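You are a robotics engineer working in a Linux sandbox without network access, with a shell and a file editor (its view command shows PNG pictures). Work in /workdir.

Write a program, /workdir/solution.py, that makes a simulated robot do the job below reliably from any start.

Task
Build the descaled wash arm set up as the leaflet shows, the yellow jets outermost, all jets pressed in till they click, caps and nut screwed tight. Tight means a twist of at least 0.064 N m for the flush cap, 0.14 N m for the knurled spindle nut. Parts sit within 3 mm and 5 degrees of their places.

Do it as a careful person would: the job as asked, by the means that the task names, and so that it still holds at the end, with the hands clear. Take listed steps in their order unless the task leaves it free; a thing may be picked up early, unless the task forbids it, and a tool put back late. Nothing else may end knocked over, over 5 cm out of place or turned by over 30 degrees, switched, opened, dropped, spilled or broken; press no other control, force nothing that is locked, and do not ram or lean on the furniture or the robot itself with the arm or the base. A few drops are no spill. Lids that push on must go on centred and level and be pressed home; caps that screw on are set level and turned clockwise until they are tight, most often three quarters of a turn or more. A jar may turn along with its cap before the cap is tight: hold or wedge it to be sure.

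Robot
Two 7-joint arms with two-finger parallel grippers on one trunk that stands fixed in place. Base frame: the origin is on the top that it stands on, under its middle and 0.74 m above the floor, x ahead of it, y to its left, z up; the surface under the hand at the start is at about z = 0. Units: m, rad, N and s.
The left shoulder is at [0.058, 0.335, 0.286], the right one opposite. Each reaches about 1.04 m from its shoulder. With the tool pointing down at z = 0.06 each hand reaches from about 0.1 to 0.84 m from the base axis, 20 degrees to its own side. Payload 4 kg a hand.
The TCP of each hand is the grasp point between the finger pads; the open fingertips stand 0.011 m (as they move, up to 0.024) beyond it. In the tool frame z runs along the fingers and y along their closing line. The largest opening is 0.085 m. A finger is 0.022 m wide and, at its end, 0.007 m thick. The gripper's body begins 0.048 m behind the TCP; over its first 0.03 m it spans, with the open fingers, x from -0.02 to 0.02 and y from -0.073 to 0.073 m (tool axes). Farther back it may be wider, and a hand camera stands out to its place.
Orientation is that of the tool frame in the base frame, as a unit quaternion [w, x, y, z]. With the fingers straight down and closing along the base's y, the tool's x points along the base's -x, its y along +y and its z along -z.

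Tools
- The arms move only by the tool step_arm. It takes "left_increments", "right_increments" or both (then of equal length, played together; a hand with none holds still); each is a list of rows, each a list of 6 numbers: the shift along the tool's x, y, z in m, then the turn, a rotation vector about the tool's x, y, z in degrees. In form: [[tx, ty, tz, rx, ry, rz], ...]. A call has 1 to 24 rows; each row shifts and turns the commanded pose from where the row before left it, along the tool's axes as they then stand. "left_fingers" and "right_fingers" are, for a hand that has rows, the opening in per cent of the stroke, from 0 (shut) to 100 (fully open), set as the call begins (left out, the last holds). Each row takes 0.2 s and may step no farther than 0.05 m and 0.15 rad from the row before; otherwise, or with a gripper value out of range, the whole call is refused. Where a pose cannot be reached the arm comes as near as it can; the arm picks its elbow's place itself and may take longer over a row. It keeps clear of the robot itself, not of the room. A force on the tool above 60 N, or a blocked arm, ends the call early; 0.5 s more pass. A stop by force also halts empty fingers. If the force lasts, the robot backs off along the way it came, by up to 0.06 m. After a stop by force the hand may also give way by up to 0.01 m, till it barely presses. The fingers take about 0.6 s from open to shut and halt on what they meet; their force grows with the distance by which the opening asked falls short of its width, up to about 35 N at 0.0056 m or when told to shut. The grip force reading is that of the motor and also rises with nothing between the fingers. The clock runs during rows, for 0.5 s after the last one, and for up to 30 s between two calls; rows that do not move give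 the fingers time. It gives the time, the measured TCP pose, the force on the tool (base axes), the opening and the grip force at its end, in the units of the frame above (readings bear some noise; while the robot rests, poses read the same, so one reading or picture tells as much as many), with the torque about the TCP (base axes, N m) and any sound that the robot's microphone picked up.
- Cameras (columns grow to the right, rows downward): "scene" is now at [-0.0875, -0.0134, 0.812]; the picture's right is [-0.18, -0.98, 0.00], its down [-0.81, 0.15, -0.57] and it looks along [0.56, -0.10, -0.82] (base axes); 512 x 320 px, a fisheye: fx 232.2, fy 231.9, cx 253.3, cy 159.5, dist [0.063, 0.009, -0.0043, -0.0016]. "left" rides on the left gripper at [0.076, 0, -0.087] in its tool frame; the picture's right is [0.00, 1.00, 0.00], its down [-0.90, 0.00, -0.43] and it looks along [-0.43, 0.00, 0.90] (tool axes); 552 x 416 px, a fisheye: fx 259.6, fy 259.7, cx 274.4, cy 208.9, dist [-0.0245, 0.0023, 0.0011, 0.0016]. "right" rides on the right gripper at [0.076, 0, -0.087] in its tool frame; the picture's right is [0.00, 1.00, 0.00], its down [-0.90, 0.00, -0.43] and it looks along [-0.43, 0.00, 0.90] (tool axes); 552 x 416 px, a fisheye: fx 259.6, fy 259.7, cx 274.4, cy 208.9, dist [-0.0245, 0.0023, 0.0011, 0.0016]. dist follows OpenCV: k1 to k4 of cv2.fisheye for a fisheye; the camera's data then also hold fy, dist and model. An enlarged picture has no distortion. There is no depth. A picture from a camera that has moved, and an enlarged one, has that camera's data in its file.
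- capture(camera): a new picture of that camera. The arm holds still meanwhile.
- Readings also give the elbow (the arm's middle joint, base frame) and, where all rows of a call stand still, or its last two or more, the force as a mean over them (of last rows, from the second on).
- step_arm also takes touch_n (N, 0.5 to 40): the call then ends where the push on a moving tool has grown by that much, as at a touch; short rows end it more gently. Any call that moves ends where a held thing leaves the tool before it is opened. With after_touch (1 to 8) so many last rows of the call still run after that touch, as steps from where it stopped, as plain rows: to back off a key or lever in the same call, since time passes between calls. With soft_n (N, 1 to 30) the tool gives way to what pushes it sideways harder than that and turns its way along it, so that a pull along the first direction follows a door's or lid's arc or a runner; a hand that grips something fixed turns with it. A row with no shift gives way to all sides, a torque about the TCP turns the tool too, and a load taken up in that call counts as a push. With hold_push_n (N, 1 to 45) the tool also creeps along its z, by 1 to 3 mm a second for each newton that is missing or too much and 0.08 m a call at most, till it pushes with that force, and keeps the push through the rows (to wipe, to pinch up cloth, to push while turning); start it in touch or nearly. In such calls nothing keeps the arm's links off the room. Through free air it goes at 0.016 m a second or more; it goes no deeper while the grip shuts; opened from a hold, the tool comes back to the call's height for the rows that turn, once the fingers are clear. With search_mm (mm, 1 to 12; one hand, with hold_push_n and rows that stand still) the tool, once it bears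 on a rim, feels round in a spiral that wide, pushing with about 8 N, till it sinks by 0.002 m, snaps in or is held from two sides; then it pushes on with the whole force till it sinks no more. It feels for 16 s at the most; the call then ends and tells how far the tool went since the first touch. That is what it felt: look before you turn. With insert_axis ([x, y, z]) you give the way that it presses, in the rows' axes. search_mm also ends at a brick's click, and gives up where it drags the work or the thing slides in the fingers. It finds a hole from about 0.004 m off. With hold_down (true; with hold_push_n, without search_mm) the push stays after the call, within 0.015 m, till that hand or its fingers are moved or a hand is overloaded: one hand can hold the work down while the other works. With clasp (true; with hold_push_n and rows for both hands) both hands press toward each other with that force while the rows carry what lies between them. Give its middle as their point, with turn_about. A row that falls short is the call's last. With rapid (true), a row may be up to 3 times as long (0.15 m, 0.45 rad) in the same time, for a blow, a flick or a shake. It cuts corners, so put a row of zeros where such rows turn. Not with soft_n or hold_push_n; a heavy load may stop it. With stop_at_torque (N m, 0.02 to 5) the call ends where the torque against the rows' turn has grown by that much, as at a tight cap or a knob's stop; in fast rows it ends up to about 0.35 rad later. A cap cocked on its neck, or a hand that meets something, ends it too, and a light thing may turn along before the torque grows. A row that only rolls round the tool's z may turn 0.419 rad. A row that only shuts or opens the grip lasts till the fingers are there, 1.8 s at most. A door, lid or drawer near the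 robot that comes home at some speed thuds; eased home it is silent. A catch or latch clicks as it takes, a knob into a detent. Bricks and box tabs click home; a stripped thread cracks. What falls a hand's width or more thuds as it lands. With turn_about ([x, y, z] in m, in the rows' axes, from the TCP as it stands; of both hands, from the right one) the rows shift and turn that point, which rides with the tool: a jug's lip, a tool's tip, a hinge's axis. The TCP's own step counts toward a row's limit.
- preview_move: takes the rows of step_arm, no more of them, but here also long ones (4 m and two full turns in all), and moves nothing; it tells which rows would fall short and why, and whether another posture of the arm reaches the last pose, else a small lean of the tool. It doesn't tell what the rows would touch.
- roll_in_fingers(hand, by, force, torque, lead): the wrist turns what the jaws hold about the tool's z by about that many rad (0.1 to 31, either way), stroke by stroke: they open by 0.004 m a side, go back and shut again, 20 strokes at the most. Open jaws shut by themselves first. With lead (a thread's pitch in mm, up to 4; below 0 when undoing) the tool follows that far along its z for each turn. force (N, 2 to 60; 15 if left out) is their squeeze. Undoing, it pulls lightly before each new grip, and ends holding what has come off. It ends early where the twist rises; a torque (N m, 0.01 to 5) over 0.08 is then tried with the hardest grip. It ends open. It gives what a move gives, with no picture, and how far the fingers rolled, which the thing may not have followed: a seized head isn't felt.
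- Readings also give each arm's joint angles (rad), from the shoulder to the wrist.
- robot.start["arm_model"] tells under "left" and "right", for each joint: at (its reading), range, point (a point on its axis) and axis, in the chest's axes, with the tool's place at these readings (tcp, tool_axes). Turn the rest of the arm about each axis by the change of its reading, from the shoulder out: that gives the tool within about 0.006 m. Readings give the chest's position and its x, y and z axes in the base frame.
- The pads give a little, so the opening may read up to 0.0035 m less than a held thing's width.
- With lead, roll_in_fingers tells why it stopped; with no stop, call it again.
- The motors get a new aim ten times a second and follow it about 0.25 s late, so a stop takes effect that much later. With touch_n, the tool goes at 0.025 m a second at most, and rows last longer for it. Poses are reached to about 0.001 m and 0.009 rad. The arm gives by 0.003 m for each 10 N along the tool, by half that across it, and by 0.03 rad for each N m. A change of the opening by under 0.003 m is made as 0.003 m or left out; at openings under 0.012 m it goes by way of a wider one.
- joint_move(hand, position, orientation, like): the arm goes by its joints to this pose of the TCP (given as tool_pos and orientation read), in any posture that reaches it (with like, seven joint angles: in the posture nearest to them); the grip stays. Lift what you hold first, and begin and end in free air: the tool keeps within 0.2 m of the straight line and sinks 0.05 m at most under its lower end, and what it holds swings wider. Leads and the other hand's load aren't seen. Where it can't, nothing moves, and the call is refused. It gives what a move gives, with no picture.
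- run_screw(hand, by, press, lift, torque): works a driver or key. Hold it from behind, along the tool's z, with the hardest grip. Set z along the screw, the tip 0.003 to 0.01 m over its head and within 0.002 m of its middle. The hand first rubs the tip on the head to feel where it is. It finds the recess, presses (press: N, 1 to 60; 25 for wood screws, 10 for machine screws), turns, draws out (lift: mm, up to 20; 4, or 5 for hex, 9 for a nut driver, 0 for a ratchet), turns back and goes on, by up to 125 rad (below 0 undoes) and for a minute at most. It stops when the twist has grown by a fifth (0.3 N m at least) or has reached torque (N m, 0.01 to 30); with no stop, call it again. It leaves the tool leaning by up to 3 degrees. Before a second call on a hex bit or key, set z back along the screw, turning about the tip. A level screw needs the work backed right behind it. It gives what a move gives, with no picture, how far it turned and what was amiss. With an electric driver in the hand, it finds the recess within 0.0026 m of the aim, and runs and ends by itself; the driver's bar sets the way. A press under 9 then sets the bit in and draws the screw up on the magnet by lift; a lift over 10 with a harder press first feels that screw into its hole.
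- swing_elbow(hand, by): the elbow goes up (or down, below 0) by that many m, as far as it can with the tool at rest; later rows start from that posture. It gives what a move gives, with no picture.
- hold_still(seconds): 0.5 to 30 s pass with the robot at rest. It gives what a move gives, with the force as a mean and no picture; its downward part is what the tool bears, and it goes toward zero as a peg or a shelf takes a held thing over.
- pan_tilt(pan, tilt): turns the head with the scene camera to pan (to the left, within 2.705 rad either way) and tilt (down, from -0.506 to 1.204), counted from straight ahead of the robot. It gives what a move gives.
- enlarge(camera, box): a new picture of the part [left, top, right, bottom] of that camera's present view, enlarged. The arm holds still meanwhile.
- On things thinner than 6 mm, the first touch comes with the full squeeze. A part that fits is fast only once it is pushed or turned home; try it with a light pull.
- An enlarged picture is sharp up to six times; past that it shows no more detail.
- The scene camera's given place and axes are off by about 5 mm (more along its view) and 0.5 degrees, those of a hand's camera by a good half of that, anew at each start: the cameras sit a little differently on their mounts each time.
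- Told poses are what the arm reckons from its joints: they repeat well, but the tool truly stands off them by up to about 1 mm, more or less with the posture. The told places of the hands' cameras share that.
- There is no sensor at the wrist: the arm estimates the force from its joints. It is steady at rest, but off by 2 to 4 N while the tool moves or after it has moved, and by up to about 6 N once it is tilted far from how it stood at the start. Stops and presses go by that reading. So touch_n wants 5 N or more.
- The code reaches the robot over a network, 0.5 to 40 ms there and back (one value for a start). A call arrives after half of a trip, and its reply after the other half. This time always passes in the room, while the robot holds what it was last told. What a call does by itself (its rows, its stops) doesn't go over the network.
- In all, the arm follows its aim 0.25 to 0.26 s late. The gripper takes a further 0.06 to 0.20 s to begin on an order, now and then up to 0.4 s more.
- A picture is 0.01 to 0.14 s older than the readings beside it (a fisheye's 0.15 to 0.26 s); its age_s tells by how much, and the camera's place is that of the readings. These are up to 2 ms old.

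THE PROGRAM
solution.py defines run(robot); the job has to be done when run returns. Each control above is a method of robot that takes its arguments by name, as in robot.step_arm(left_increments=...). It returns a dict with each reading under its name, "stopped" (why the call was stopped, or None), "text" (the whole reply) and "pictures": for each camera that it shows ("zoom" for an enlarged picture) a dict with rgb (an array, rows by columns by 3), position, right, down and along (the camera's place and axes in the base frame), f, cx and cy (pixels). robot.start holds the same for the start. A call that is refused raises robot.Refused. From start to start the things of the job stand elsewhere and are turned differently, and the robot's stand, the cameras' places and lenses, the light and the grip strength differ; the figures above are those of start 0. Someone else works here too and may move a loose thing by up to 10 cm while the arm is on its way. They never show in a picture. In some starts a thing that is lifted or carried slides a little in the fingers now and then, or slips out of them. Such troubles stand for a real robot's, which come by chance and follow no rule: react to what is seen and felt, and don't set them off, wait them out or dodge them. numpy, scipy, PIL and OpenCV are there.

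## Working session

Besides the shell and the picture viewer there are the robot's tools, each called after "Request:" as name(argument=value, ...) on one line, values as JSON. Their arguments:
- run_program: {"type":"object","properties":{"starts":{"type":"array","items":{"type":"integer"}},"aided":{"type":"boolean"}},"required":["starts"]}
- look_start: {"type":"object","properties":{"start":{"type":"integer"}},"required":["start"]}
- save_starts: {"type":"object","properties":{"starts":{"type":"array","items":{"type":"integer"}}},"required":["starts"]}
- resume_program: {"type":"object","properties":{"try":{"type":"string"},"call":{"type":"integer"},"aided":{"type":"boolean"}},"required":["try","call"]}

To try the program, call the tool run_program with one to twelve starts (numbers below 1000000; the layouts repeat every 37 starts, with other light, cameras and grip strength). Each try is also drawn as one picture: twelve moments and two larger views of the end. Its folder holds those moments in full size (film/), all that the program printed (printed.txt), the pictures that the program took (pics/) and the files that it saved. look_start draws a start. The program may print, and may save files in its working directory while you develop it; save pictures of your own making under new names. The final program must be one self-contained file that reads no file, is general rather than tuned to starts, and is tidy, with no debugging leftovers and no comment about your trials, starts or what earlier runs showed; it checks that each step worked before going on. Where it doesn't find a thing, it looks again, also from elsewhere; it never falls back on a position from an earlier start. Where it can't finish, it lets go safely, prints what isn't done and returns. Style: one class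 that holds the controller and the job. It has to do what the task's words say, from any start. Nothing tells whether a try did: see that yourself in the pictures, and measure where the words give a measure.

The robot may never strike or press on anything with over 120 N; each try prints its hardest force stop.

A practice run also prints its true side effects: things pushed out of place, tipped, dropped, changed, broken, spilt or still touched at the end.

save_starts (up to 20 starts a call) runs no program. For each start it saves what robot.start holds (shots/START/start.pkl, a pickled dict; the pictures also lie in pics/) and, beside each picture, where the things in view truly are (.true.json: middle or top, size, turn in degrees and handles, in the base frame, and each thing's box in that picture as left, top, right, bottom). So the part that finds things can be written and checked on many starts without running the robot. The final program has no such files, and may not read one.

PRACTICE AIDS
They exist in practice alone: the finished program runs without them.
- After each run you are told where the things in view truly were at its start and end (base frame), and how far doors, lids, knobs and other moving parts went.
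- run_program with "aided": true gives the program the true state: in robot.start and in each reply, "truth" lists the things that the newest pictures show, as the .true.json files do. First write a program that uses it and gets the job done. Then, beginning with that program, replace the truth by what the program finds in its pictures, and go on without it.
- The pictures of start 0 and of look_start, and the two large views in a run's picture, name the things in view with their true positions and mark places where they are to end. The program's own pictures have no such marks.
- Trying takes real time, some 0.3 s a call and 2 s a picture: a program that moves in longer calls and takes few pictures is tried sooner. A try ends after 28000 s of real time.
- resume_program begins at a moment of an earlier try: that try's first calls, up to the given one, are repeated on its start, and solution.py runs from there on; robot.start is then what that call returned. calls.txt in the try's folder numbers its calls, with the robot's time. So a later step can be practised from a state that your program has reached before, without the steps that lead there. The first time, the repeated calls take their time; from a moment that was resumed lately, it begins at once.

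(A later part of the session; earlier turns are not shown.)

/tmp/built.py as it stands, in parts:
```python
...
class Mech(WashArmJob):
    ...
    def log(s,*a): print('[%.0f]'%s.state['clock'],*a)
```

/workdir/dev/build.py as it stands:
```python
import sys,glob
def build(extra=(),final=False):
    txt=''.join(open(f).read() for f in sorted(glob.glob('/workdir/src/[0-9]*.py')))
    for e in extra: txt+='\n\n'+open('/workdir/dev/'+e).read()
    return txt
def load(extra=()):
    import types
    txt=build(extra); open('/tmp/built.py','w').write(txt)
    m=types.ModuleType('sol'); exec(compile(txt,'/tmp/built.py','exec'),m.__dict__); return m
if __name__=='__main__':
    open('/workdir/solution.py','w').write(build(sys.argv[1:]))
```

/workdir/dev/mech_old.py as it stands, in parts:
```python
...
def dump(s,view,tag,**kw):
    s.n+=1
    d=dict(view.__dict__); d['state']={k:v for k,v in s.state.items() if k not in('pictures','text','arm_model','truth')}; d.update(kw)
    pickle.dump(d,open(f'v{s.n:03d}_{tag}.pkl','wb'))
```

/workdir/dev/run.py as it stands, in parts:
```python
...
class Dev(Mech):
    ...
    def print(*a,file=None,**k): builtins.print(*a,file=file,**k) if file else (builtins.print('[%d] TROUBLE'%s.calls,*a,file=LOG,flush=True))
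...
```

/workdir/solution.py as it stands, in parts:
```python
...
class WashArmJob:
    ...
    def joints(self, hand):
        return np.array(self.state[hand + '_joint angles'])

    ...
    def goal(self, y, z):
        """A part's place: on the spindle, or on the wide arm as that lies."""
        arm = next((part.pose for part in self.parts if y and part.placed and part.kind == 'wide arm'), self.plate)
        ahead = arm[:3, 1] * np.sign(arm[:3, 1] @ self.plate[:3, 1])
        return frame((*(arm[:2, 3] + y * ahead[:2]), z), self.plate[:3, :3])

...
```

Request:
run_program(starts=[129,130,131,132,133,134,135])

```text
start 129: the program ran to its end; ended at 2350 s after 1228 calls; force stops 0; side effects: none; picture: runs/052_start129/film.png
truly, at the start (base frame, m): wide wash arm middle [0.376, -0.004, 0.029], turned -90.0 degrees; thin rinse arm middle [0.446, -0.004, 0.026], turned -90.0 degrees; thrust washer middle [0.383, 0.404, 0.004], turned -3.0 degrees; thrust washer middle [0.091, 0.103, 0.004], turned -98.0 degrees; hub bush middle [0.434, 0.266, 0.022], turned -20.0 degrees; hub bush middle [0.545, 0.259, 0.014], turned 137.0 degrees; hub spacer middle [0.452, 0.394, 0.012], turned 136.0 degrees; drive jet middle [0.313, -0.312, 0.018], turned -119.0 degrees; wash jet middle [0.416, -0.433, 0.01], turned 147.0 degrees; wash jet middle [0.469, -0.443, 0.01], turned 26.0 degrees; wash jet middle [0.276, -0.081, 0.02], turned 146.0 degrees; wash jet middle [0.254, -0.397, 0.01], turned -27.0 degrees; drive jet middle [0.182, -0.243, 0.01], turned 114.0 degrees; flush cap middle [0.226, -0.347, 0.017], turned -14.0 degrees; flush cap middle [0.514, -0.322, 0.009], turned -170.0 degrees; knurled spindle nut middle [0.316, 0.275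, 0.019], turned -133.0 degrees
truly, at the end (base frame, m): wide wash arm middle [0.26, -0.02, 0.053], turned -90.0 degrees; thin rinse arm middle [0.26, -0.02, 0.107], turned -90.0 degrees; thrust washer middle [0.26, -0.02, 0.132], turned -108.0 degrees; thrust washer middle [0.26, -0.02, 0.034], turned -97.0 degrees; hub bush middle [0.26, -0.02, 0.058], turned -73.0 degrees; hub bush middle [0.26, -0.02, 0.115], turned 62.0 degrees; hub spacer middle [0.26, -0.02, 0.083], turned 60.0 degrees; drive jet middle [0.261, 0.112, 0.072], turned -17.0 degrees; wash jet middle [0.26, 0.032, 0.072], turned 15.0 degrees; wash jet middle [0.26, -0.112, 0.072], turned -15.0 degrees; wash jet middle [0.26, -0.072, 0.072], turned 41.0 degrees; wash jet middle [0.26, 0.072, 0.072], turned 4.0 degrees; drive jet middle [0.26, -0.152, 0.072], turned -1.0 degrees; flush cap middle [0.26, -0.198, 0.067], turned 17.0 degrees; flush cap middle [0.261, 0.158, 0.067], turned -97.0 degrees; knurled spindle nut middle [0.26, -0.02, 0.148], turned -147.0 degrees
fitting the yellow jet: the yellow jet may have moved
The wash arm set is built.

start 130: the program ran to its end; ended at 2582 s after 1344 calls; force stops 0; side effects: none; picture: runs/052_start130/film.png
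truly, at the start (base frame, m): wide wash arm middle [0.371, -0.135, 0.029], turned -99.0 degrees; thin rinse arm middle [0.44, -0.146, 0.026], turned -99.0 degrees; thrust washer middle [0.344, 0.34, 0.004], turned -34.0 degrees; thrust washer middle [0.366, 0.164, 0.012], turned -162.0 degrees; hub bush middle [0.525, 0.184, 0.014], turned 142.0 degrees; hub bush middle [0.127, 0.091, 0.014], turned -159.0 degrees; hub spacer middle [0.46, 0.091, 0.02], turned -176.0 degrees; drive jet middle [0.534, -0.361, 0.01], turned 80.0 degrees; wash jet middle [0.51, -0.499, 0.01], turned 170.0 degrees; wash jet middle [0.454, -0.466, 0.018], turned 63.0 degrees; wash jet middle [0.515, -0.39, 0.01], turned -164.0 degrees; wash jet middle [0.243, -0.24, 0.02], turned -20.0 degrees; drive jet middle [0.378, -0.502, 0.01], turned 40.0 degrees; flush cap middle [0.091, -0.151, 0.009], turned -61.0 degrees; flush cap middle [0.211, -0.473, 0.014], turned 36.0 degrees; knurled spindle nut middle [0.312, 0.264, 0.011], turned 115.0 degrees
truly, at the end (base frame, m): wide wash arm middle [0.26, -0.12, 0.053], turned -90.0 degrees; thin rinse arm middle [0.261, -0.12, 0.107], turned -90.0 degrees; thrust washer middle [0.26, -0.12, 0.132], turned -135.0 degrees; thrust washer middle [0.26, -0.12, 0.034], turned 91.0 degrees; hub bush middle [0.26, -0.12, 0.115], turned 66.0 degrees; hub bush middle [0.26, -0.12, 0.058], turned -94.0 degrees; hub spacer middle [0.26, -0.121, 0.083], turned 168.0 degrees; drive jet middle [0.261, 0.012, 0.072], turned -76.0 degrees; wash jet middle [0.26, -0.212, 0.072], turned -30.0 degrees; wash jet middle [0.26, -0.068, 0.072], turned 1.0 degrees; wash jet middle [0.26, -0.028, 0.072], turned -168.0 degrees; wash jet middle [0.26, -0.172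, 0.072], turned 122.0 degrees; drive jet middle [0.259, -0.252, 0.072], turned 0.0 degrees; flush cap middle [0.259, -0.298, 0.067], turned -13.0 degrees; flush cap middle [0.261, 0.058, 0.067], turned 67.0 degrees; knurled spindle nut middle [0.26, -0.12, 0.148], turned 86.0 degrees
fitting the yellow jet: the yellow jet may have moved
fitting the cap: the cap is not where it was
fitting the thin arm: the thin arm does not sit right
The wash arm set is built.

start 131: the program ran to its end; ended at 2845 s after 1503 calls; force stops 0; side effects: none; picture: runs/052_start131/film.png
truly, at the start (base frame, m): wide wash arm middle [0.332, 0.077, 0.029], turned -89.0 degrees; thin rinse arm middle [0.402, 0.078, 0.026], turned -89.0 degrees; thrust washer middle [0.543, 0.401, 0.004], turned -129.0 degrees; thrust washer middle [0.141, 0.139, 0.004], turned 162.0 degrees; hub bush middle [0.062, 0.228, 0.014], turned -65.0 degrees; hub bush middle [0.318, 0.501, 0.014], turned -157.0 degrees; hub spacer middle [0.315, 0.378, 0.02], turned 104.0 degrees; drive jet middle [0.165, -0.341, 0.01], turned 159.0 degrees; wash jet middle [0.125, -0.113, 0.01], turned 148.0 degrees; wash jet middle [0.107, 0.08, 0.01], turned 20.0 degrees; wash jet middle [0.233, -0.221, 0.018], turned 81.0 degrees; wash jet middle [0.231, 0.043, 0.02], turned -157.0 degrees; drive jet middle [0.205, -0.347, 0.01], turned 36.0 degrees; flush cap middle [0.113, -0.032, 0.009], turned 143.0 degrees; flush cap middle [0.332, -0.331, 0.009], turned 159.0 degrees; knurled spindle nut middle [0.4, 0.307, 0.016], turned -131.0 degrees
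truly, at the end (base frame, m): wide wash arm middle [0.21, 0.08, 0.053], turned -90.0 degrees; thin rinse arm middle [0.21, 0.08, 0.107], turned -90.0 degrees; thrust washer middle [0.21, 0.08, 0.132], turned 153.0 degrees; thrust washer middle [0.21, 0.08, 0.034], turned 160.0 degrees; hub bush middle [0.21, 0.08, 0.058], turned 29.0 degrees; hub bush middle [0.21, 0.08, 0.115], turned -178.0 degrees; hub spacer middle [0.21, 0.08, 0.083], turned 150.0 degrees; drive jet middle [0.21, 0.212, 0.072], turned 160.0 degrees; wash jet middle [0.21, -0.012, 0.072], turned -5.0 degrees; wash jet middle [0.21, 0.172, 0.072], turned 92.0 degrees; wash jet middle [0.21, 0.028, 0.072], turned -28.0 degrees; wash jet middle [0.21, 0.132, 0.072], turned 113.0 degrees; drive jet middle [0.21, -0.052, 0.072], turned -30.0 degrees; flush cap middle [0.21, -0.098, 0.067], turned -170.0 degrees; flush cap middle [0.21, 0.258, 0.067], turned -80.0 degrees; knurled spindle nut middle [0.21, 0.08, 0.148], turned -119.0 degrees
fitting the red jet: the red jet is not where it was
fitting the red jet: the red jet slipped out of the fingers
fitting the yellow jet: the yellow jet slipped out of the fingers
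fitting the yellow jet: the yellow jet slipped out of the fingers
fitting the bush: the bush slipped out of the fingers
The wash arm set is built.

start 132: the program ran to its end; ended at 2442 s after 1291 calls; force stops 0; side effects: none; picture: runs/052_start132/film.png
truly, at the start (base frame, m): wide wash arm middle [0.358, -0.12, 0.029], turned -90.0 degrees; thin rinse arm middle [0.428, -0.12, 0.026], turned -90.0 degrees; thrust washer middle [0.133, 0.246, 0.004], turned -111.0 degrees; thrust washer middle [0.255, 0.191, 0.012], turned 36.0 degrees; hub bush middle [0.167, 0.133, 0.014], turned -1.0 degrees; hub bush middle [0.552, 0.102, 0.014], turned -151.0 degrees; hub spacer middle [0.214, -0.127, 0.018], turned -164.0 degrees; drive jet middle [0.359, -0.363, 0.018], turned -150.0 degrees; wash jet middle [0.45, -0.515, 0.01], turned 12.0 degrees; wash jet middle [0.293, -0.223, 0.02], turned 79.0 degrees; wash jet middle [0.27, -0.337, 0.009], turned -78.0 degrees; wash jet middle [0.426, -0.343, 0.01], turned -172.0 degrees; drive jet middle [0.469, -0.134, 0.01], turned -13.0 degrees; flush cap middle [0.411, -0.426, 0.017], turned 43.0 degrees; flush cap middle [0.244, -0.213, 0.019], turned -29.0 degrees; knurled spindle nut middle [0.424, 0.109, 0.016], turned 43.0 degrees
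truly, at the end (base frame, m): wide wash arm middle [0.26, -0.12, 0.053], turned -90.0 degrees; thin rinse arm middle [0.26, -0.12, 0.107], turned -90.0 degrees; thrust washer middle [0.26, -0.119, 0.132], turned -9.0 degrees; thrust washer middle [0.26, -0.12, 0.034], turned -79.0 degrees; hub bush middle [0.26, -0.12, 0.058], turned -106.0 degrees; hub bush middle [0.26, -0.12, 0.115], turned 164.0 degrees; hub spacer middle [0.26, -0.12, 0.083], turned -122.0 degrees; drive jet middle [0.26, -0.252, 0.072], turned -30.0 degrees; wash jet middle [0.261, -0.028, 0.072], turned 13.0 degrees; wash jet middle [0.26, -0.068, 0.072], turned -16.0 degrees; wash jet middle [0.26, -0.172, 0.072], turned 68.0 degrees; wash jet middle [0.26, -0.212, 0.072], turned -136.0 degrees; drive jet middle [0.261, 0.012, 0.072], turned 149.0 degrees; flush cap middle [0.261, 0.058, 0.067], turned -180.0 degrees; flush cap middle [0.26, -0.298, 0.067], turned -11.0 degrees; knurled spindle nut middle [0.26, -0.12, 0.148], turned 15.0 degrees
fitting the red jet: the red jet is not where it was
The wash arm set is built.

start 133: the program ran to its end; ended at 2654 s after 1371 calls; force stops 0; side effects: none; picture: runs/052_start133/film.png
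truly, at the start (base frame, m): wide wash arm middle [0.327, -0.031, 0.029], turned -89.0 degrees; thin rinse arm middle [0.416, -0.003, 0.026], turned 89.0 degrees; thrust washer middle [0.201, 0.218, 0.012], turned 153.0 degrees; thrust washer middle [0.435, 0.379, 0.004], turned -143.0 degrees; hub bush middle [0.028, 0.141, 0.014], turned -143.0 degrees; hub bush middle [0.215, 0.326, 0.022], turned 176.0 degrees; hub spacer middle [0.314, 0.209, 0.017], turned -138.0 degrees; drive jet middle [0.184, -0.4, 0.01], turned 105.0 degrees; wash jet middle [0.131, -0.109, 0.01], turned -105.0 degrees; wash jet middle [0.216, 0.055, 0.02], turned 120.0 degrees; wash jet middle [0.372, -0.427, 0.01], turned -23.0 degrees; wash jet middle [0.442, -0.395, 0.013], turned -42.0 degrees; drive jet middle [0.185, -0.206, 0.02], turned -17.0 degrees; flush cap middle [0.117, -0.204, 0.009], turned -114.0 degrees; flush cap middle [0.285, -0.475, 0.009], turned -100.0 degrees; knurled spindle nut middle [0.022, 0.228, 0.011], turned 29.0 degrees
truly, at the end (base frame, m): wide wash arm middle [0.21, -0.02, 0.053], turned -90.0 degrees; thin rinse arm middle [0.21, -0.019, 0.107], turned 89.0 degrees; thrust washer middle [0.21, -0.02, 0.034], turned 175.0 degrees; thrust washer middle [0.21, -0.02, 0.132], turned -180.0 degrees; hub bush middle [0.21, -0.02, 0.058], turned -69.0 degrees; hub bush middle [0.21, -0.02, 0.115], turned -139.0 degrees; hub spacer middle [0.211, -0.02, 0.083], turned -88.0 degrees; wash jet middle [0.21, -0.112, 0.072], turned 8.0 degrees; wash jet middle [0.21, 0.032, 0.072], turned 54.0 degrees; wash jet middle [0.21, -0.072, 0.072], turned -1.0 degrees; wash jet middle [0.211, 0.072, 0.072], turned -86.0 degrees; drive jet middle [0.21, -0.152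, 0.072], turned -40.0 degrees; flush cap middle [0.21, -0.198, 0.067], turned -112.0 degrees; flush cap middle [0.211, 0.158, 0.067], turned -76.0 degrees; knurled spindle nut middle [0.21, -0.02, 0.148], turned -119.0 degrees
fitting the spacer: the spacer is not where it was
The wash arm set is built.

start 134: the program ran to its end; ended at 2538 s after 1323 calls; force stops 0; side effects: none; picture: runs/052_start134/film.png
truly, at the start (base frame, m): wide wash arm middle [0.155, 0.008, 0.015], turned -81.0 degrees; thin rinse arm middle [0.358, -0.06, 0.025], turned -57.0 degrees; thrust washer middle [0.241, 0.044, 0.014], turned 176.0 degrees; thrust washer middle [0.259, 0.381, 0.004], turned -58.0 degrees; hub bush middle [0.374, 0.237, 0.022], turned -64.0 degrees; hub bush middle [0.524, 0.363, 0.014], turned 79.0 degrees; hub spacer middle [0.569, 0.305, 0.012], turned -109.0 degrees; drive jet middle [0.525, -0.282, 0.01], turned 38.0 degrees; wash jet middle [0.334, -0.448, 0.01], turned 26.0 degrees; wash jet middle [0.27, -0.314, 0.018], turned -88.0 degrees; wash jet middle [0.176, -0.256, 0.01], turned -121.0 degrees; wash jet middle [0.228, -0.427, 0.01], turned -53.0 degrees; drive jet middle [0.477, -0.417, 0.01], turned 112.0 degrees; flush cap middle [0.464, -0.364, 0.017], turned 25.0 degrees; flush cap middle [0.394, -0.413, 0.009], turned -100.0 degrees; knurled spindle nut middle [0.351, 0.162, 0.011], turned 117.0 degrees
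truly, at the end (base frame, m): wide wash arm middle [0.26, -0.02, 0.053], turned -90.0 degrees; thin rinse arm middle [0.26, -0.02, 0.107], turned -90.0 degrees; thrust washer middle [0.26, -0.02, 0.034], turned -180.0 degrees; thrust washer middle [0.26, -0.02, 0.132], turned -158.0 degrees; hub bush middle [0.26, -0.02, 0.058], turned -138.0 degrees; hub bush middle [0.26, -0.02, 0.115], turned 18.0 degrees; hub spacer middle [0.26, -0.02, 0.083], turned -168.0 degrees; drive jet middle [0.26, 0.112, 0.072], turned 3.0 degrees; wash jet middle [0.26, 0.032, 0.072], turned 0.0 degrees; wash jet middle [0.26, 0.072, 0.072], turned -10.0 degrees; wash jet middle [0.26, -0.112, 0.072], turned -7.0 degrees; wash jet middle [0.26, -0.072, 0.072], turned -45.0 degrees; drive jet middle [0.26, -0.152, 0.072], turned -30.0 degrees; flush cap middle [0.26, 0.158, 0.067], turned 117.0 degrees; flush cap middle [0.26, -0.198, 0.067], turned -39.0 degrees; knurled spindle nut middle [0.26, -0.02, 0.148], turned 43.0 degrees
fitting the bush: the bush does not sit right
The wash arm set is built.

start 135: the program ran to its end; ended at 793 s after 410 calls; force stops 0; side effects: none; picture: runs/052_start135/film.png
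truly, at the start (base frame, m): wide wash arm middle [0.358, 0.03, 0.029], turned -90.0 degrees; thin rinse arm middle [0.428, 0.03, 0.026], turned -90.0 degrees; thrust washer middle [0.596, 0.353, 0.004], turned -21.0 degrees; thrust washer middle [0.245, 0.147, 0.014], turned 155.0 degrees; hub bush middle [0.157, 0.217, 0.014], turned -61.0 degrees; hub bush middle [0.509, 0.336, 0.014], turned -158.0 degrees; hub spacer middle [0.212, 0.446, 0.012], turned -154.0 degrees; drive jet middle [0.483, -0.073, 0.01], turned 16.0 degrees; wash jet middle [0.404, -0.371, 0.012], turned -70.0 degrees; wash jet middle [0.302, -0.191, 0.01], turned 165.0 degrees; wash jet middle [0.521, -0.224, 0.01], turned 61.0 degrees; wash jet middle [0.477, -0.391, 0.01], turned -96.0 degrees; drive jet middle [0.262, -0.247, 0.018], turned -116.0 degrees; flush cap middle [0.17, -0.37, 0.009], turned -45.0 degrees; flush cap middle [0.599, -0.233, 0.009], turned 153.0 degrees; knurled spindle nut middle [0.098, 0.221, 0.011], turned 33.0 degrees
truly, at the end (base frame, m): wide wash arm middle [0.261, 0.031, 0.053], turned -90.0 degrees; thin rinse arm middle [0.428, 0.03, 0.026], turned -90.0 degrees; thrust washer middle [0.596, 0.353, 0.004], turned -21.0 degrees; thrust washer middle [0.26, 0.03, 0.034], turned 110.0 degrees; hub bush middle [0.261, 0.03, 0.058], turned 30.0 degrees; hub bush middle [0.509, 0.336, 0.014], turned -158.0 degrees; hub spacer middle [0.212, 0.446, 0.012], turned -154.0 degrees; drive jet middle [0.483, -0.073, 0.01], turned 16.0 degrees; wash jet middle [0.403, -0.37, 0.012], turned -71.0 degrees; wash jet middle [0.302, -0.191, 0.01], turned 165.0 degrees; wash jet middle [0.521, -0.224, 0.01], turned 61.0 degrees; wash jet middle [0.477, -0.391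, 0.01], turned -96.0 degrees; drive jet middle [0.262, -0.247, 0.018], turned -116.0 degrees; flush cap middle [0.17, -0.37, 0.009], turned -45.0 degrees; flush cap middle [0.599, -0.233, 0.009], turned 153.0 degrees; knurled spindle nut middle [0.098, 0.221, 0.011], turned 33.0 degrees
fitting the red jet: the right arm finds no way
fitting the red jet: the right arm finds no way
fitting the red jet: the right arm finds no way
fitting the red jet: the right arm finds no way
fitting the red jet: the right arm finds no way
fitting the red jet: the right arm finds no way
fitting the red jet: the right arm finds no way
fitting the red jet: the right arm finds no way
fitting the red jet: the right arm finds no way
fitting the red jet: the right arm finds no way
Not done: fitting the red jet does not work. Still to be fitted: red jet, red jet, red jet, red jet, yellow jet, yellow jet, cap, cap, spacer, thin arm, bush, washer, nut.
```

View /workdir/runs/052_start135/film.png

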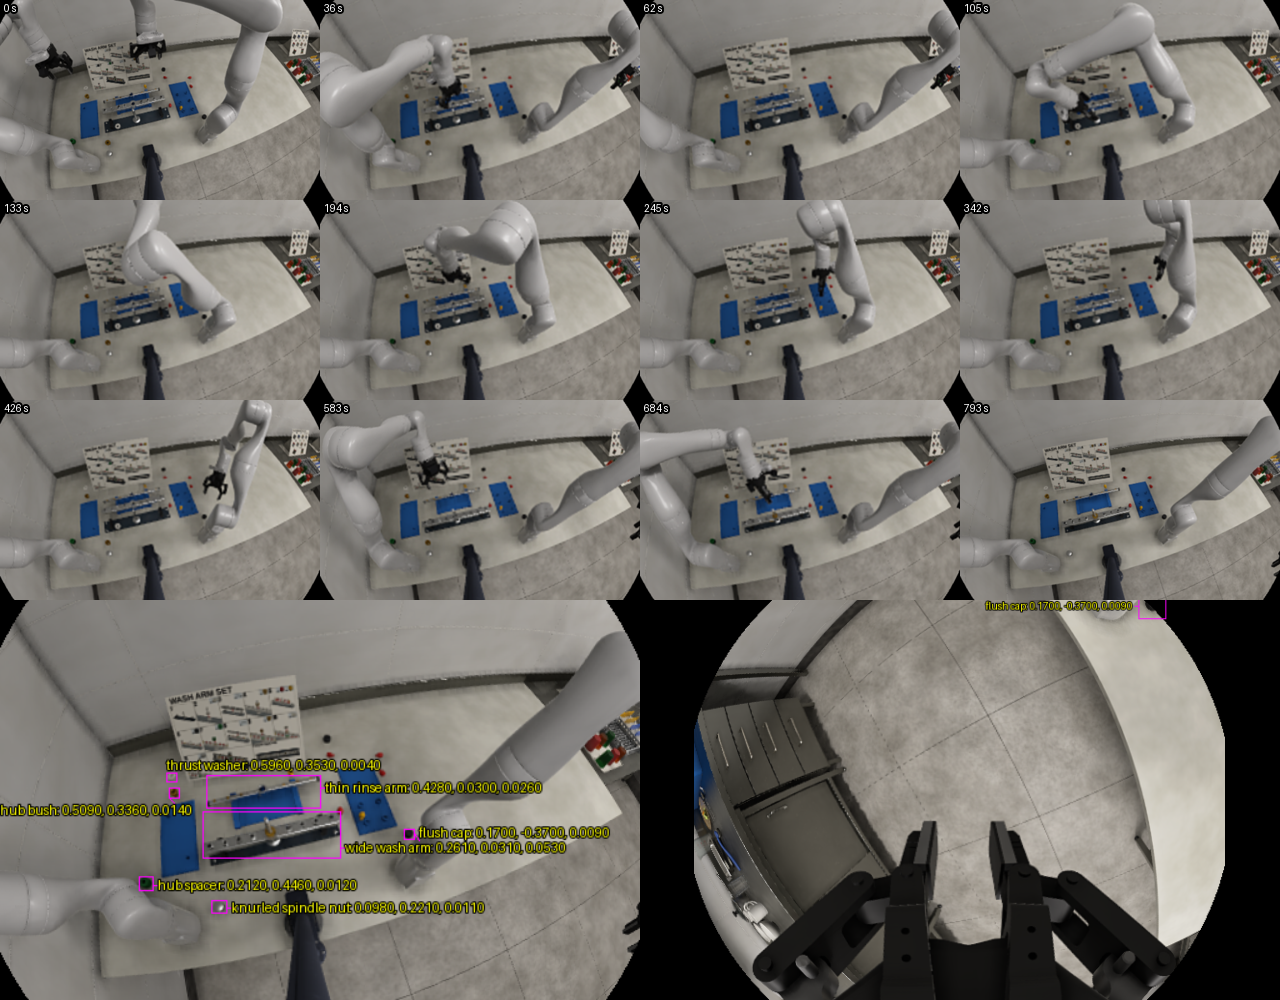

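```bash
cd /workdir; ls runs/052_start133/pics/*.png | tail -9; ls runs/052_start133/film; python3 - <<'E'
import glob,cv2,numpy as np
f=sorted(glob.glob('/workdir/runs/052_start133/pics/*.png'))[-3:]
ims=[cv2.resize(cv2.imread(x),(520,520)) for x in f]
cv2.imwrite('/tmp/v.png',np.hstack(ims))
E
tail -50 runs/052_start135/calls.txt | tr '\n' ';'
```

```text
runs/052_start133/pics/881_zoom.png
runs/052_start133/pics/893_zoom.png
runs/052_start133/pics/896_zoom.png
runs/052_start133/pics/899_zoom.png
runs/052_start133/pics/915_zoom.png
runs/052_start133/pics/953_zoom.png
runs/052_start133/pics/957_zoom.png
runs/052_start133/pics/965_zoom.png
runs/052_start133/pics/980_zoom.png
00_0s.png
01_51s.png
02_135s.png
03_225s.png
04_358s.png
05_690s.png
06_853s.png
07_1165s.png
08_1435s.png
09_1767s.png
10_2472s.png
11_2654s.png
361 667.0 s step_arm;362 667.7 s step_arm;363 668.4 s step_arm;364 669.1 s step_arm;365 669.9 s step_arm;366 670.6 s step_arm;367 671.8 s step_arm;368 672.5 s step_arm;369 674.0 s step_arm;370 675.6 s step_arm;371 677.7 s step_arm;372 679.2 s joint_move;373 684.2 s joint_move;374 689.2 s joint_move;375 691.0 s step_arm;376 691.0 s enlarge;377 695.0 s joint_move;378 696.1 s step_arm;379 696.1 s enlarge;380 701.0 s joint_move;381 702.9 s joint_move;382 707.6 s joint_move;383 711.2 s joint_move;384 714.8 s joint_move;385 719.1 s joint_move;386 722.6 s joint_move;387 725.6 s joint_move;388 728.6 s joint_move;389 731.4 s joint_move;390 734.2 s joint_move;391 736.7 s joint_move;392 737.8 s step_arm;393 737.8 s enlarge;394 739.4 s step_arm;395 741.9 s step_arm;396 742.6 s step_arm;397 743.3 s step_arm;398 744.0 s step_arm;399 746.4 s step_arm;400 747.9 s step_arm;401 749.4 s step_arm;402 750.9 s step_arm;403 756.8 s step_arm;404 776.7 s step_arm;405 781.3 s step_arm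;406 783.1 s step_arm;407 784.0 s joint_move;408 787.5 s step_arm;409 790.8 s joint_move;410 793.2 s joint_move;
```

View /tmp/v.png

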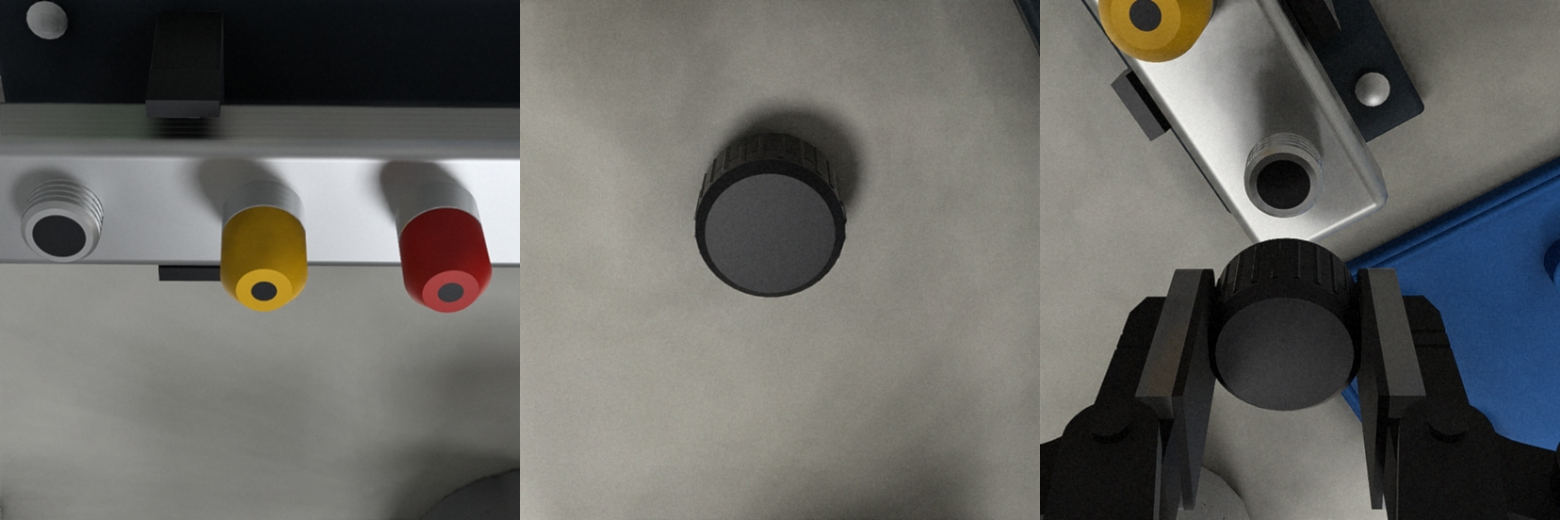

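```bash
cd /workdir; python3 - <<'E'
import glob,cv2,numpy as np
f=sorted(glob.glob('/workdir/runs/052_start133/pics/*.png'),key=lambda x:int(x.split('/')[-1].split('_')[0]))[-3:]
print(f)
ims=[cv2.resize(cv2.imread(x),(520,520)) for x in f]
cv2.imwrite('/tmp/v.png',np.hstack(ims))
E
./mk; cat >> solution.py <<'E'
def HOOK(s):
    old=s.install
    def install(kind,goal):
        if s.done>=5: raise RuntimeError('enough')
        return old(kind,goal)
    s.install=install
    oldroute=s.route
    def route(hand,goal,detour=False):
        r=oldroute(hand,goal,detour)
        if r is None:
            s.log('NOROUTE',hand,s.joints(hand).tolist(),goal.tolist(),detour)
            pickle.dump(dict({k:v for k,v in s.__dict__.items() if k in('mounts','offsets','plate','fixtures','parts','parked','held','done')},state={k:v for k,v in s.state.items() if k!='pictures'},goal_=goal,hand_=hand),open(f'noroute_{s.calls:04d}.pkl','wb'))
        return r
    s.route=route
E
```

```text
['/workdir/runs/052_start133/pics/1430_zoom.png', '/workdir/runs/052_start133/pics/1433_zoom.png', '/workdir/runs/052_start133/pics/1437_zoom.png']
```

View /tmp/v.png

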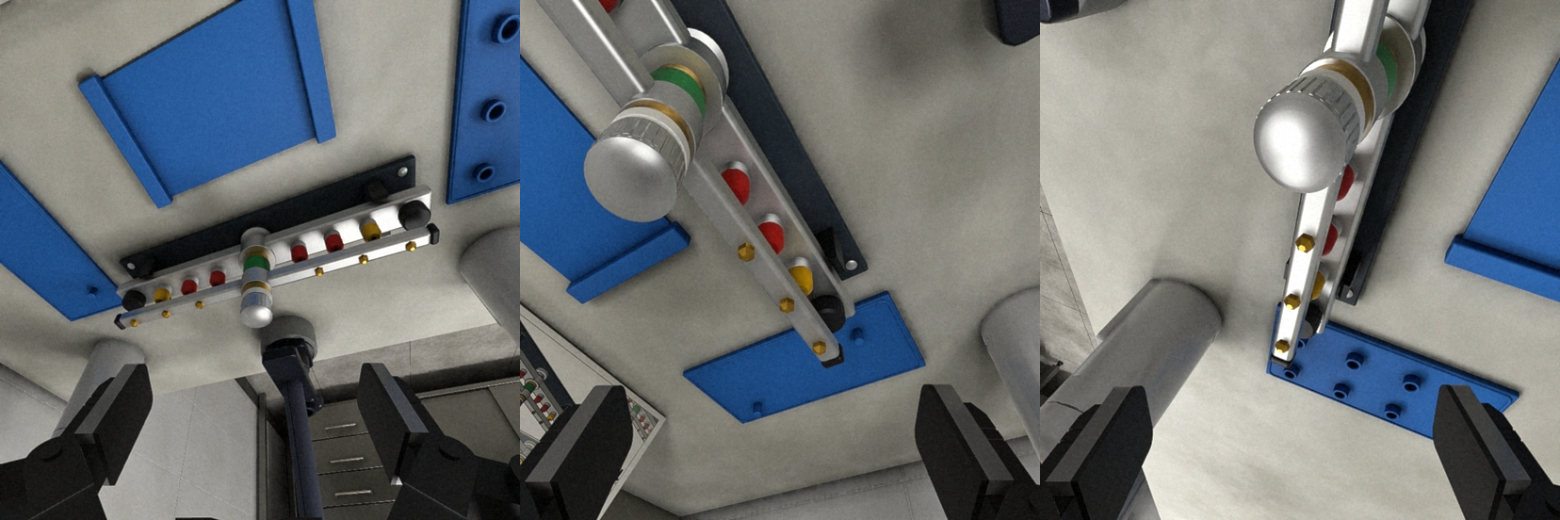

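Request:
run_program(starts=[135], aided=true)

```text
start 135: the program ran to its end; ended at 1050 s after 581 calls; force stops 0; side effects: none; picture: runs/053_start135/film.png
truly, at the start (base frame, m): wide wash arm middle [0.358, 0.03, 0.029], turned -90.0 degrees; thin rinse arm middle [0.428, 0.03, 0.026], turned -90.0 degrees; thrust washer middle [0.596, 0.353, 0.004], turned -21.0 degrees; thrust washer middle [0.245, 0.147, 0.014], turned 155.0 degrees; hub bush middle [0.157, 0.217, 0.014], turned -61.0 degrees; hub bush middle [0.509, 0.336, 0.014], turned -158.0 degrees; hub spacer middle [0.212, 0.446, 0.012], turned -154.0 degrees; drive jet middle [0.483, -0.073, 0.01], turned 16.0 degrees; wash jet middle [0.404, -0.371, 0.012], turned -70.0 degrees; wash jet middle [0.302, -0.191, 0.01], turned 165.0 degrees; wash jet middle [0.521, -0.224, 0.01], turned 61.0 degrees; wash jet middle [0.477, -0.391, 0.01], turned -96.0 degrees; drive jet middle [0.262, -0.247, 0.018], turned -116.0 degrees; flush cap middle [0.17, -0.37, 0.009], turned -45.0 degrees; flush cap middle [0.599, -0.233, 0.009], turned 153.0 degrees; knurled spindle nut middle [0.098, 0.221, 0.011], turned 33.0 degrees
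truly, at the end (base frame, m): wide wash arm middle [0.26, 0.03, 0.053], turned -90.0 degrees; thin rinse arm middle [0.428, 0.03, 0.026], turned -90.0 degrees; thrust washer middle [0.596, 0.353, 0.004], turned -21.0 degrees; thrust washer middle [0.26, 0.03, 0.034], turned 119.0 degrees; hub bush middle [0.101, 0.185, 0.014], turned -57.0 degrees; hub bush middle [0.26, 0.031, 0.058], turned -63.0 degrees; hub spacer middle [0.212, 0.446, 0.012], turned -154.0 degrees; drive jet middle [0.483, -0.073, 0.01], turned 16.0 degrees; wash jet middle [0.26, 0.082, 0.072], turned -56.0 degrees; wash jet middle [0.302, -0.191, 0.01], turned 165.0 degrees; wash jet middle [0.521, -0.224, 0.01], turned 61.0 degrees; wash jet middle [0.26, -0.022, 0.072], turned -45.0 degrees; drive jet middle [0.262, -0.247, 0.018], turned -116.0 degrees; flush cap middle [0.17, -0.37, 0.009], turned -45.0 degrees; flush cap middle [0.599, -0.233, 0.009], turned 153.0 degrees; knurled spindle nut middle [0.098, 0.221, 0.011], turned 33.0 degrees
FAILED 5 RuntimeError('enough')
```

Request:
save_starts(starts=[135])

```text
shots/135: start.pkl, pics/000_scene.true.json, pics/000_right.true.json, pics/000_left.true.json
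```

```bash
cd /workdir; python3 dev/build.py; cmp solution.py dev/final_049.py && echo final restored; D=$(ls -d runs/*_start135 | tail -1); echo $D; ls $D | grep -v "^v"; sed -n '/=== STEP red jet/,$p' $D/log.txt | head -30 | cut -c1-300
```

```text
final restored
runs/053_start135
calls.txt
film
film.png
legs.txt
log.txt
noroute_0434.pkl
noroute_0435.pkl
pics
printed.txt
solution.py
state_0204.pkl
state_0250.pkl
state_0301.pkl
state_0337.pkl
state_0418.pkl
state_0465.pkl
state_0519.pkl
[418 774] === STEP red jet (-0.6 -51.6 59.0|0.00 0.00 1.00 y0.00) cpu 70
[418 774] take red jet right (64, 1, True) open 35.0 cost 5.2 (152.4 -393.7 19.7|-0.63 -0.53 -0.57 y29.44)
[434 800]    hover fit 0.70 [72] [ 0.35 -0.07 -0.07] gap 18.5
[434 800] NOROUTE right [2.449, -0.97, -2.496, 2.461, -1.382, 1.52, -2.854] [0.13310635410967134, 0.9567191832383896, -0.3123202699585812, 1.717505948091174, -0.5875356681833082, 1.328513171785839, -0.5398168140536137] False
[434] TROUBLE fitting the red jet: the right arm finds no way
[435 807] NOROUTE right [2.838, -0.904, -1.848, 2.436, -1.175, 1.958, -3.06] [0.08367442843324766, 0.552326963286012, 0.40959419220958754, 2.205239494271555, -1.4550402943296723, 0.5172965218666624, 2.1044197357551444] False
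[435] TROUBLE fitting the red jet: the right arm finds no way
[435 807] NOROUTE right [2.838, -0.904, -1.848, 2.436, -1.175, 1.958, -3.06] [-0.15215928860696373, 0.6035286419945775, 0.4596556209941087, 2.0962290290187937, -1.2747268923330113, 0.6700262281790698, 2.147184041893286] False
[435] TROUBLE fitting the red jet: the right arm finds no way
[435 807] NOROUTE right [2.838, -0.904, -1.848, 2.436, -1.175, 1.958, -3.06] [-0.5006293432475145, 0.6716522973465924, 0.04869207677157025, 1.8406656688651135, -0.7171719234397743, 0.7771359189849649, 2.145738599968281] False
[435] TROUBLE fitting the red jet: the right arm finds no way
[435 807] NOROUTE right [2.838, -0.904, -1.848, 2.436, -1.175, 1.958, -3.06] [-0.05028215586771784, 0.5877502066465353, -0.4320488768095699, 2.1663841509950887, 1.4352885695879614, 0.5560268329034785, -2.114258614895984] False
[435] TROUBLE fitting the red jet: the right arm finds no way
[435 807] NOROUTE right [2.838, -0.904, -1.848, 2.436, -1.175, 1.958, -3.06] [-0.20869591953557626, 0.606154273682946, 0.08907344259961404, 2.002379077915125, -0.9149310204076085, 0.629387953284543, 2.1088926256398386] False
[435] TROUBLE fitting the red jet: the right arm finds no way
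[435 807] NOROUTE right [2.838, -0.904, -1.848, 2.436, -1.175, 1.958, -3.06] [0.30363015339047283, 0.6264687067960517, -0.07673447711948937, 1.9567725706882322, 0.8525083834754453, 0.6714974626577066, -2.1210004992736065] False
[435] TROUBLE fitting the red jet: the right arm finds no way
[435 807] NOROUTE right [2.838, -0.904, -1.848, 2.436, -1.175, 1.958, -3.06] [0.8916027524623005, 0.6188810904073244, -0.041276758375807784, 1.9719767198435991, 0.6035845501401315, 0.8356884546172637, -2.4477017087379176] False
[435] TROUBLE fitting the red jet: the right arm finds no way
[443 846] LEG right [0.501, 0.009, -0.78, 0.264, 0.222, -0.204, -2.419] [0.338, 0.0, 0.398, 0.296, 0.214, 0.12, -2.247] now [-0.119, 0.01, -0.07, 0.286, 0.239, 0.12, -2.262] other [-1.796, 0.311, 1.223, 1.295, -0.014, 1.607, -2.419]
[450 856]    grip sup 0.73 v[73] 1 moved [0.51 0.57 0.99] [ 0.05 -0.05 -0.11] (132.3 -471.2 34.0|0.50 0.87 0.00 y-58.88) TRUE (150.4 -466.7 30.5|-0.87 0.50 0.00 y-29.93)[0.021, 0.048]
[454 860]    lower to 14.5 left -0.1 (133.9 -471.5 14.4|0.50 0.87 -0.00 y-61.24) F [2.4 1.2 2.6] 
[455 862]    lower to 8.5 left 0.5 (133.4 -471.4 9.0|0.50 0.87 -0.00 y-61.24) F [2.2 0.8 2.5] 
[464 877] measure red jet True sup 0.69 v[74, 75] (133.3 -471.7 9.5|0.49 0.87 0.00 y-82.22) TRUE (151.4 -467.7 9.5|-0.87 0.50 0.00 y-29.93)[-0.004, 0.023]
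[465 880] === STEP red jet (-0.6 -51.6 59.0|0.00 0.00 1.00 y0.00) cpu 87
[465 880] take red jet right (45, 0, True) open 35.0 cost 1.9 (219.2 -407.4 9.9|-0.12 -0.99 -0.02 y68.17)
[474 897]    hover fit 0.79 [76] [-0.05 -0.16 -0.17] gap 18.7
[480 909]    grip sup 0.74 v[77] 1 moved [ 0.64 -0.03  0.3 ] [-0.04  0.15 -0.04] (23.9 -75.6 92.7|0.00 -0.01 1.00 y-45.00) TRUE (23.5 -76.2 93.0|0.01 -0.01 1.00 y-44.93)[0.092, 0.119]
[483 912]    base 0.76 (-0.0 0.6 38.1|0.00 0.00 1.00 y0.06) spin (0.0 -51.4 59.1|0.00 0.00 1.00 y-44.94)
[484 913]    lower to 73.0 left -1.0 (0.5 -51.7 72.0|0.00 -0.00 1.00 y-44.81) F [ 0.7 -0.8  0.3] 
```

```bash
cd /workdir; ls; ls src dev | head -120; wc -l src/*; cat mk; cat pp; cat dev/build.py
```

```text
__pycache__
dev
mc
mk
pics
pp
runs
shots
solution.py
src
start0
dev:
base.py
build.py
cal.pkl
cal.py
d1.py
e1.py
ed.py
final_040.py
final_044.py
final_049.py
final_candidate.py
kin0.py
legs.py
m1.py
m2.py
m3.py
mc.py
meas.py
mech.py
mech_old.py
mont.py
off.py
ortho.py
plates.pkl
run.py
src_037
src_040
src_044
src_049
src_draw
truth.py

src:
00_head.py
10_kin.py
20_world.py
30_move.py
40_pic.py
41_look.py
42_fit.py
43_find.py
44_track.py
50_plan.py
60_hand.py
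70_job.py
   288 src/00_head.py
   124 src/10_kin.py
   124 src/20_world.py
   153 src/30_move.py
    94 src/40_pic.py
    62 src/41_look.py
   143 src/42_fit.py
   167 src/43_find.py
   128 src/44_track.py
   191 src/50_plan.py
   246 src/60_hand.py
   268 src/70_job.py
  1988 total
#!/bin/bash
# ./mk [run call]  builds the dev program, optionally for a resume
cd /workdir; python3 dev/build.py mech.py run.py
if [ -n "$1" ]; then echo "RESUME=('$1',$2)" >> solution.py; fi
python3 -m py_compile solution.py
#!/bin/bash
OMP_NUM_THREADS=1 OPENBLAS_NUM_THREADS=1 PYTHONPATH=$PYTHONPATH:/workdir/dev exec python3 "$@"
import sys,glob
def build(extra=(),final=False):
    txt=''.join(open(f).read() for f in sorted(glob.glob('/workdir/src/[0-9]*.py')))
    for e in extra: txt+='\n\n'+open('/workdir/dev/'+e).read()
    return txt
def load(extra=()):
    import types
    txt=build(extra); open('/tmp/built.py','w').write(txt)
    m=types.ModuleType('sol'); exec(compile(txt,'/tmp/built.py','exec'),m.__dict__); return m
if __name__=='__main__':
    open('/workdir/solution.py','w').write(build(sys.argv[1:]))
```

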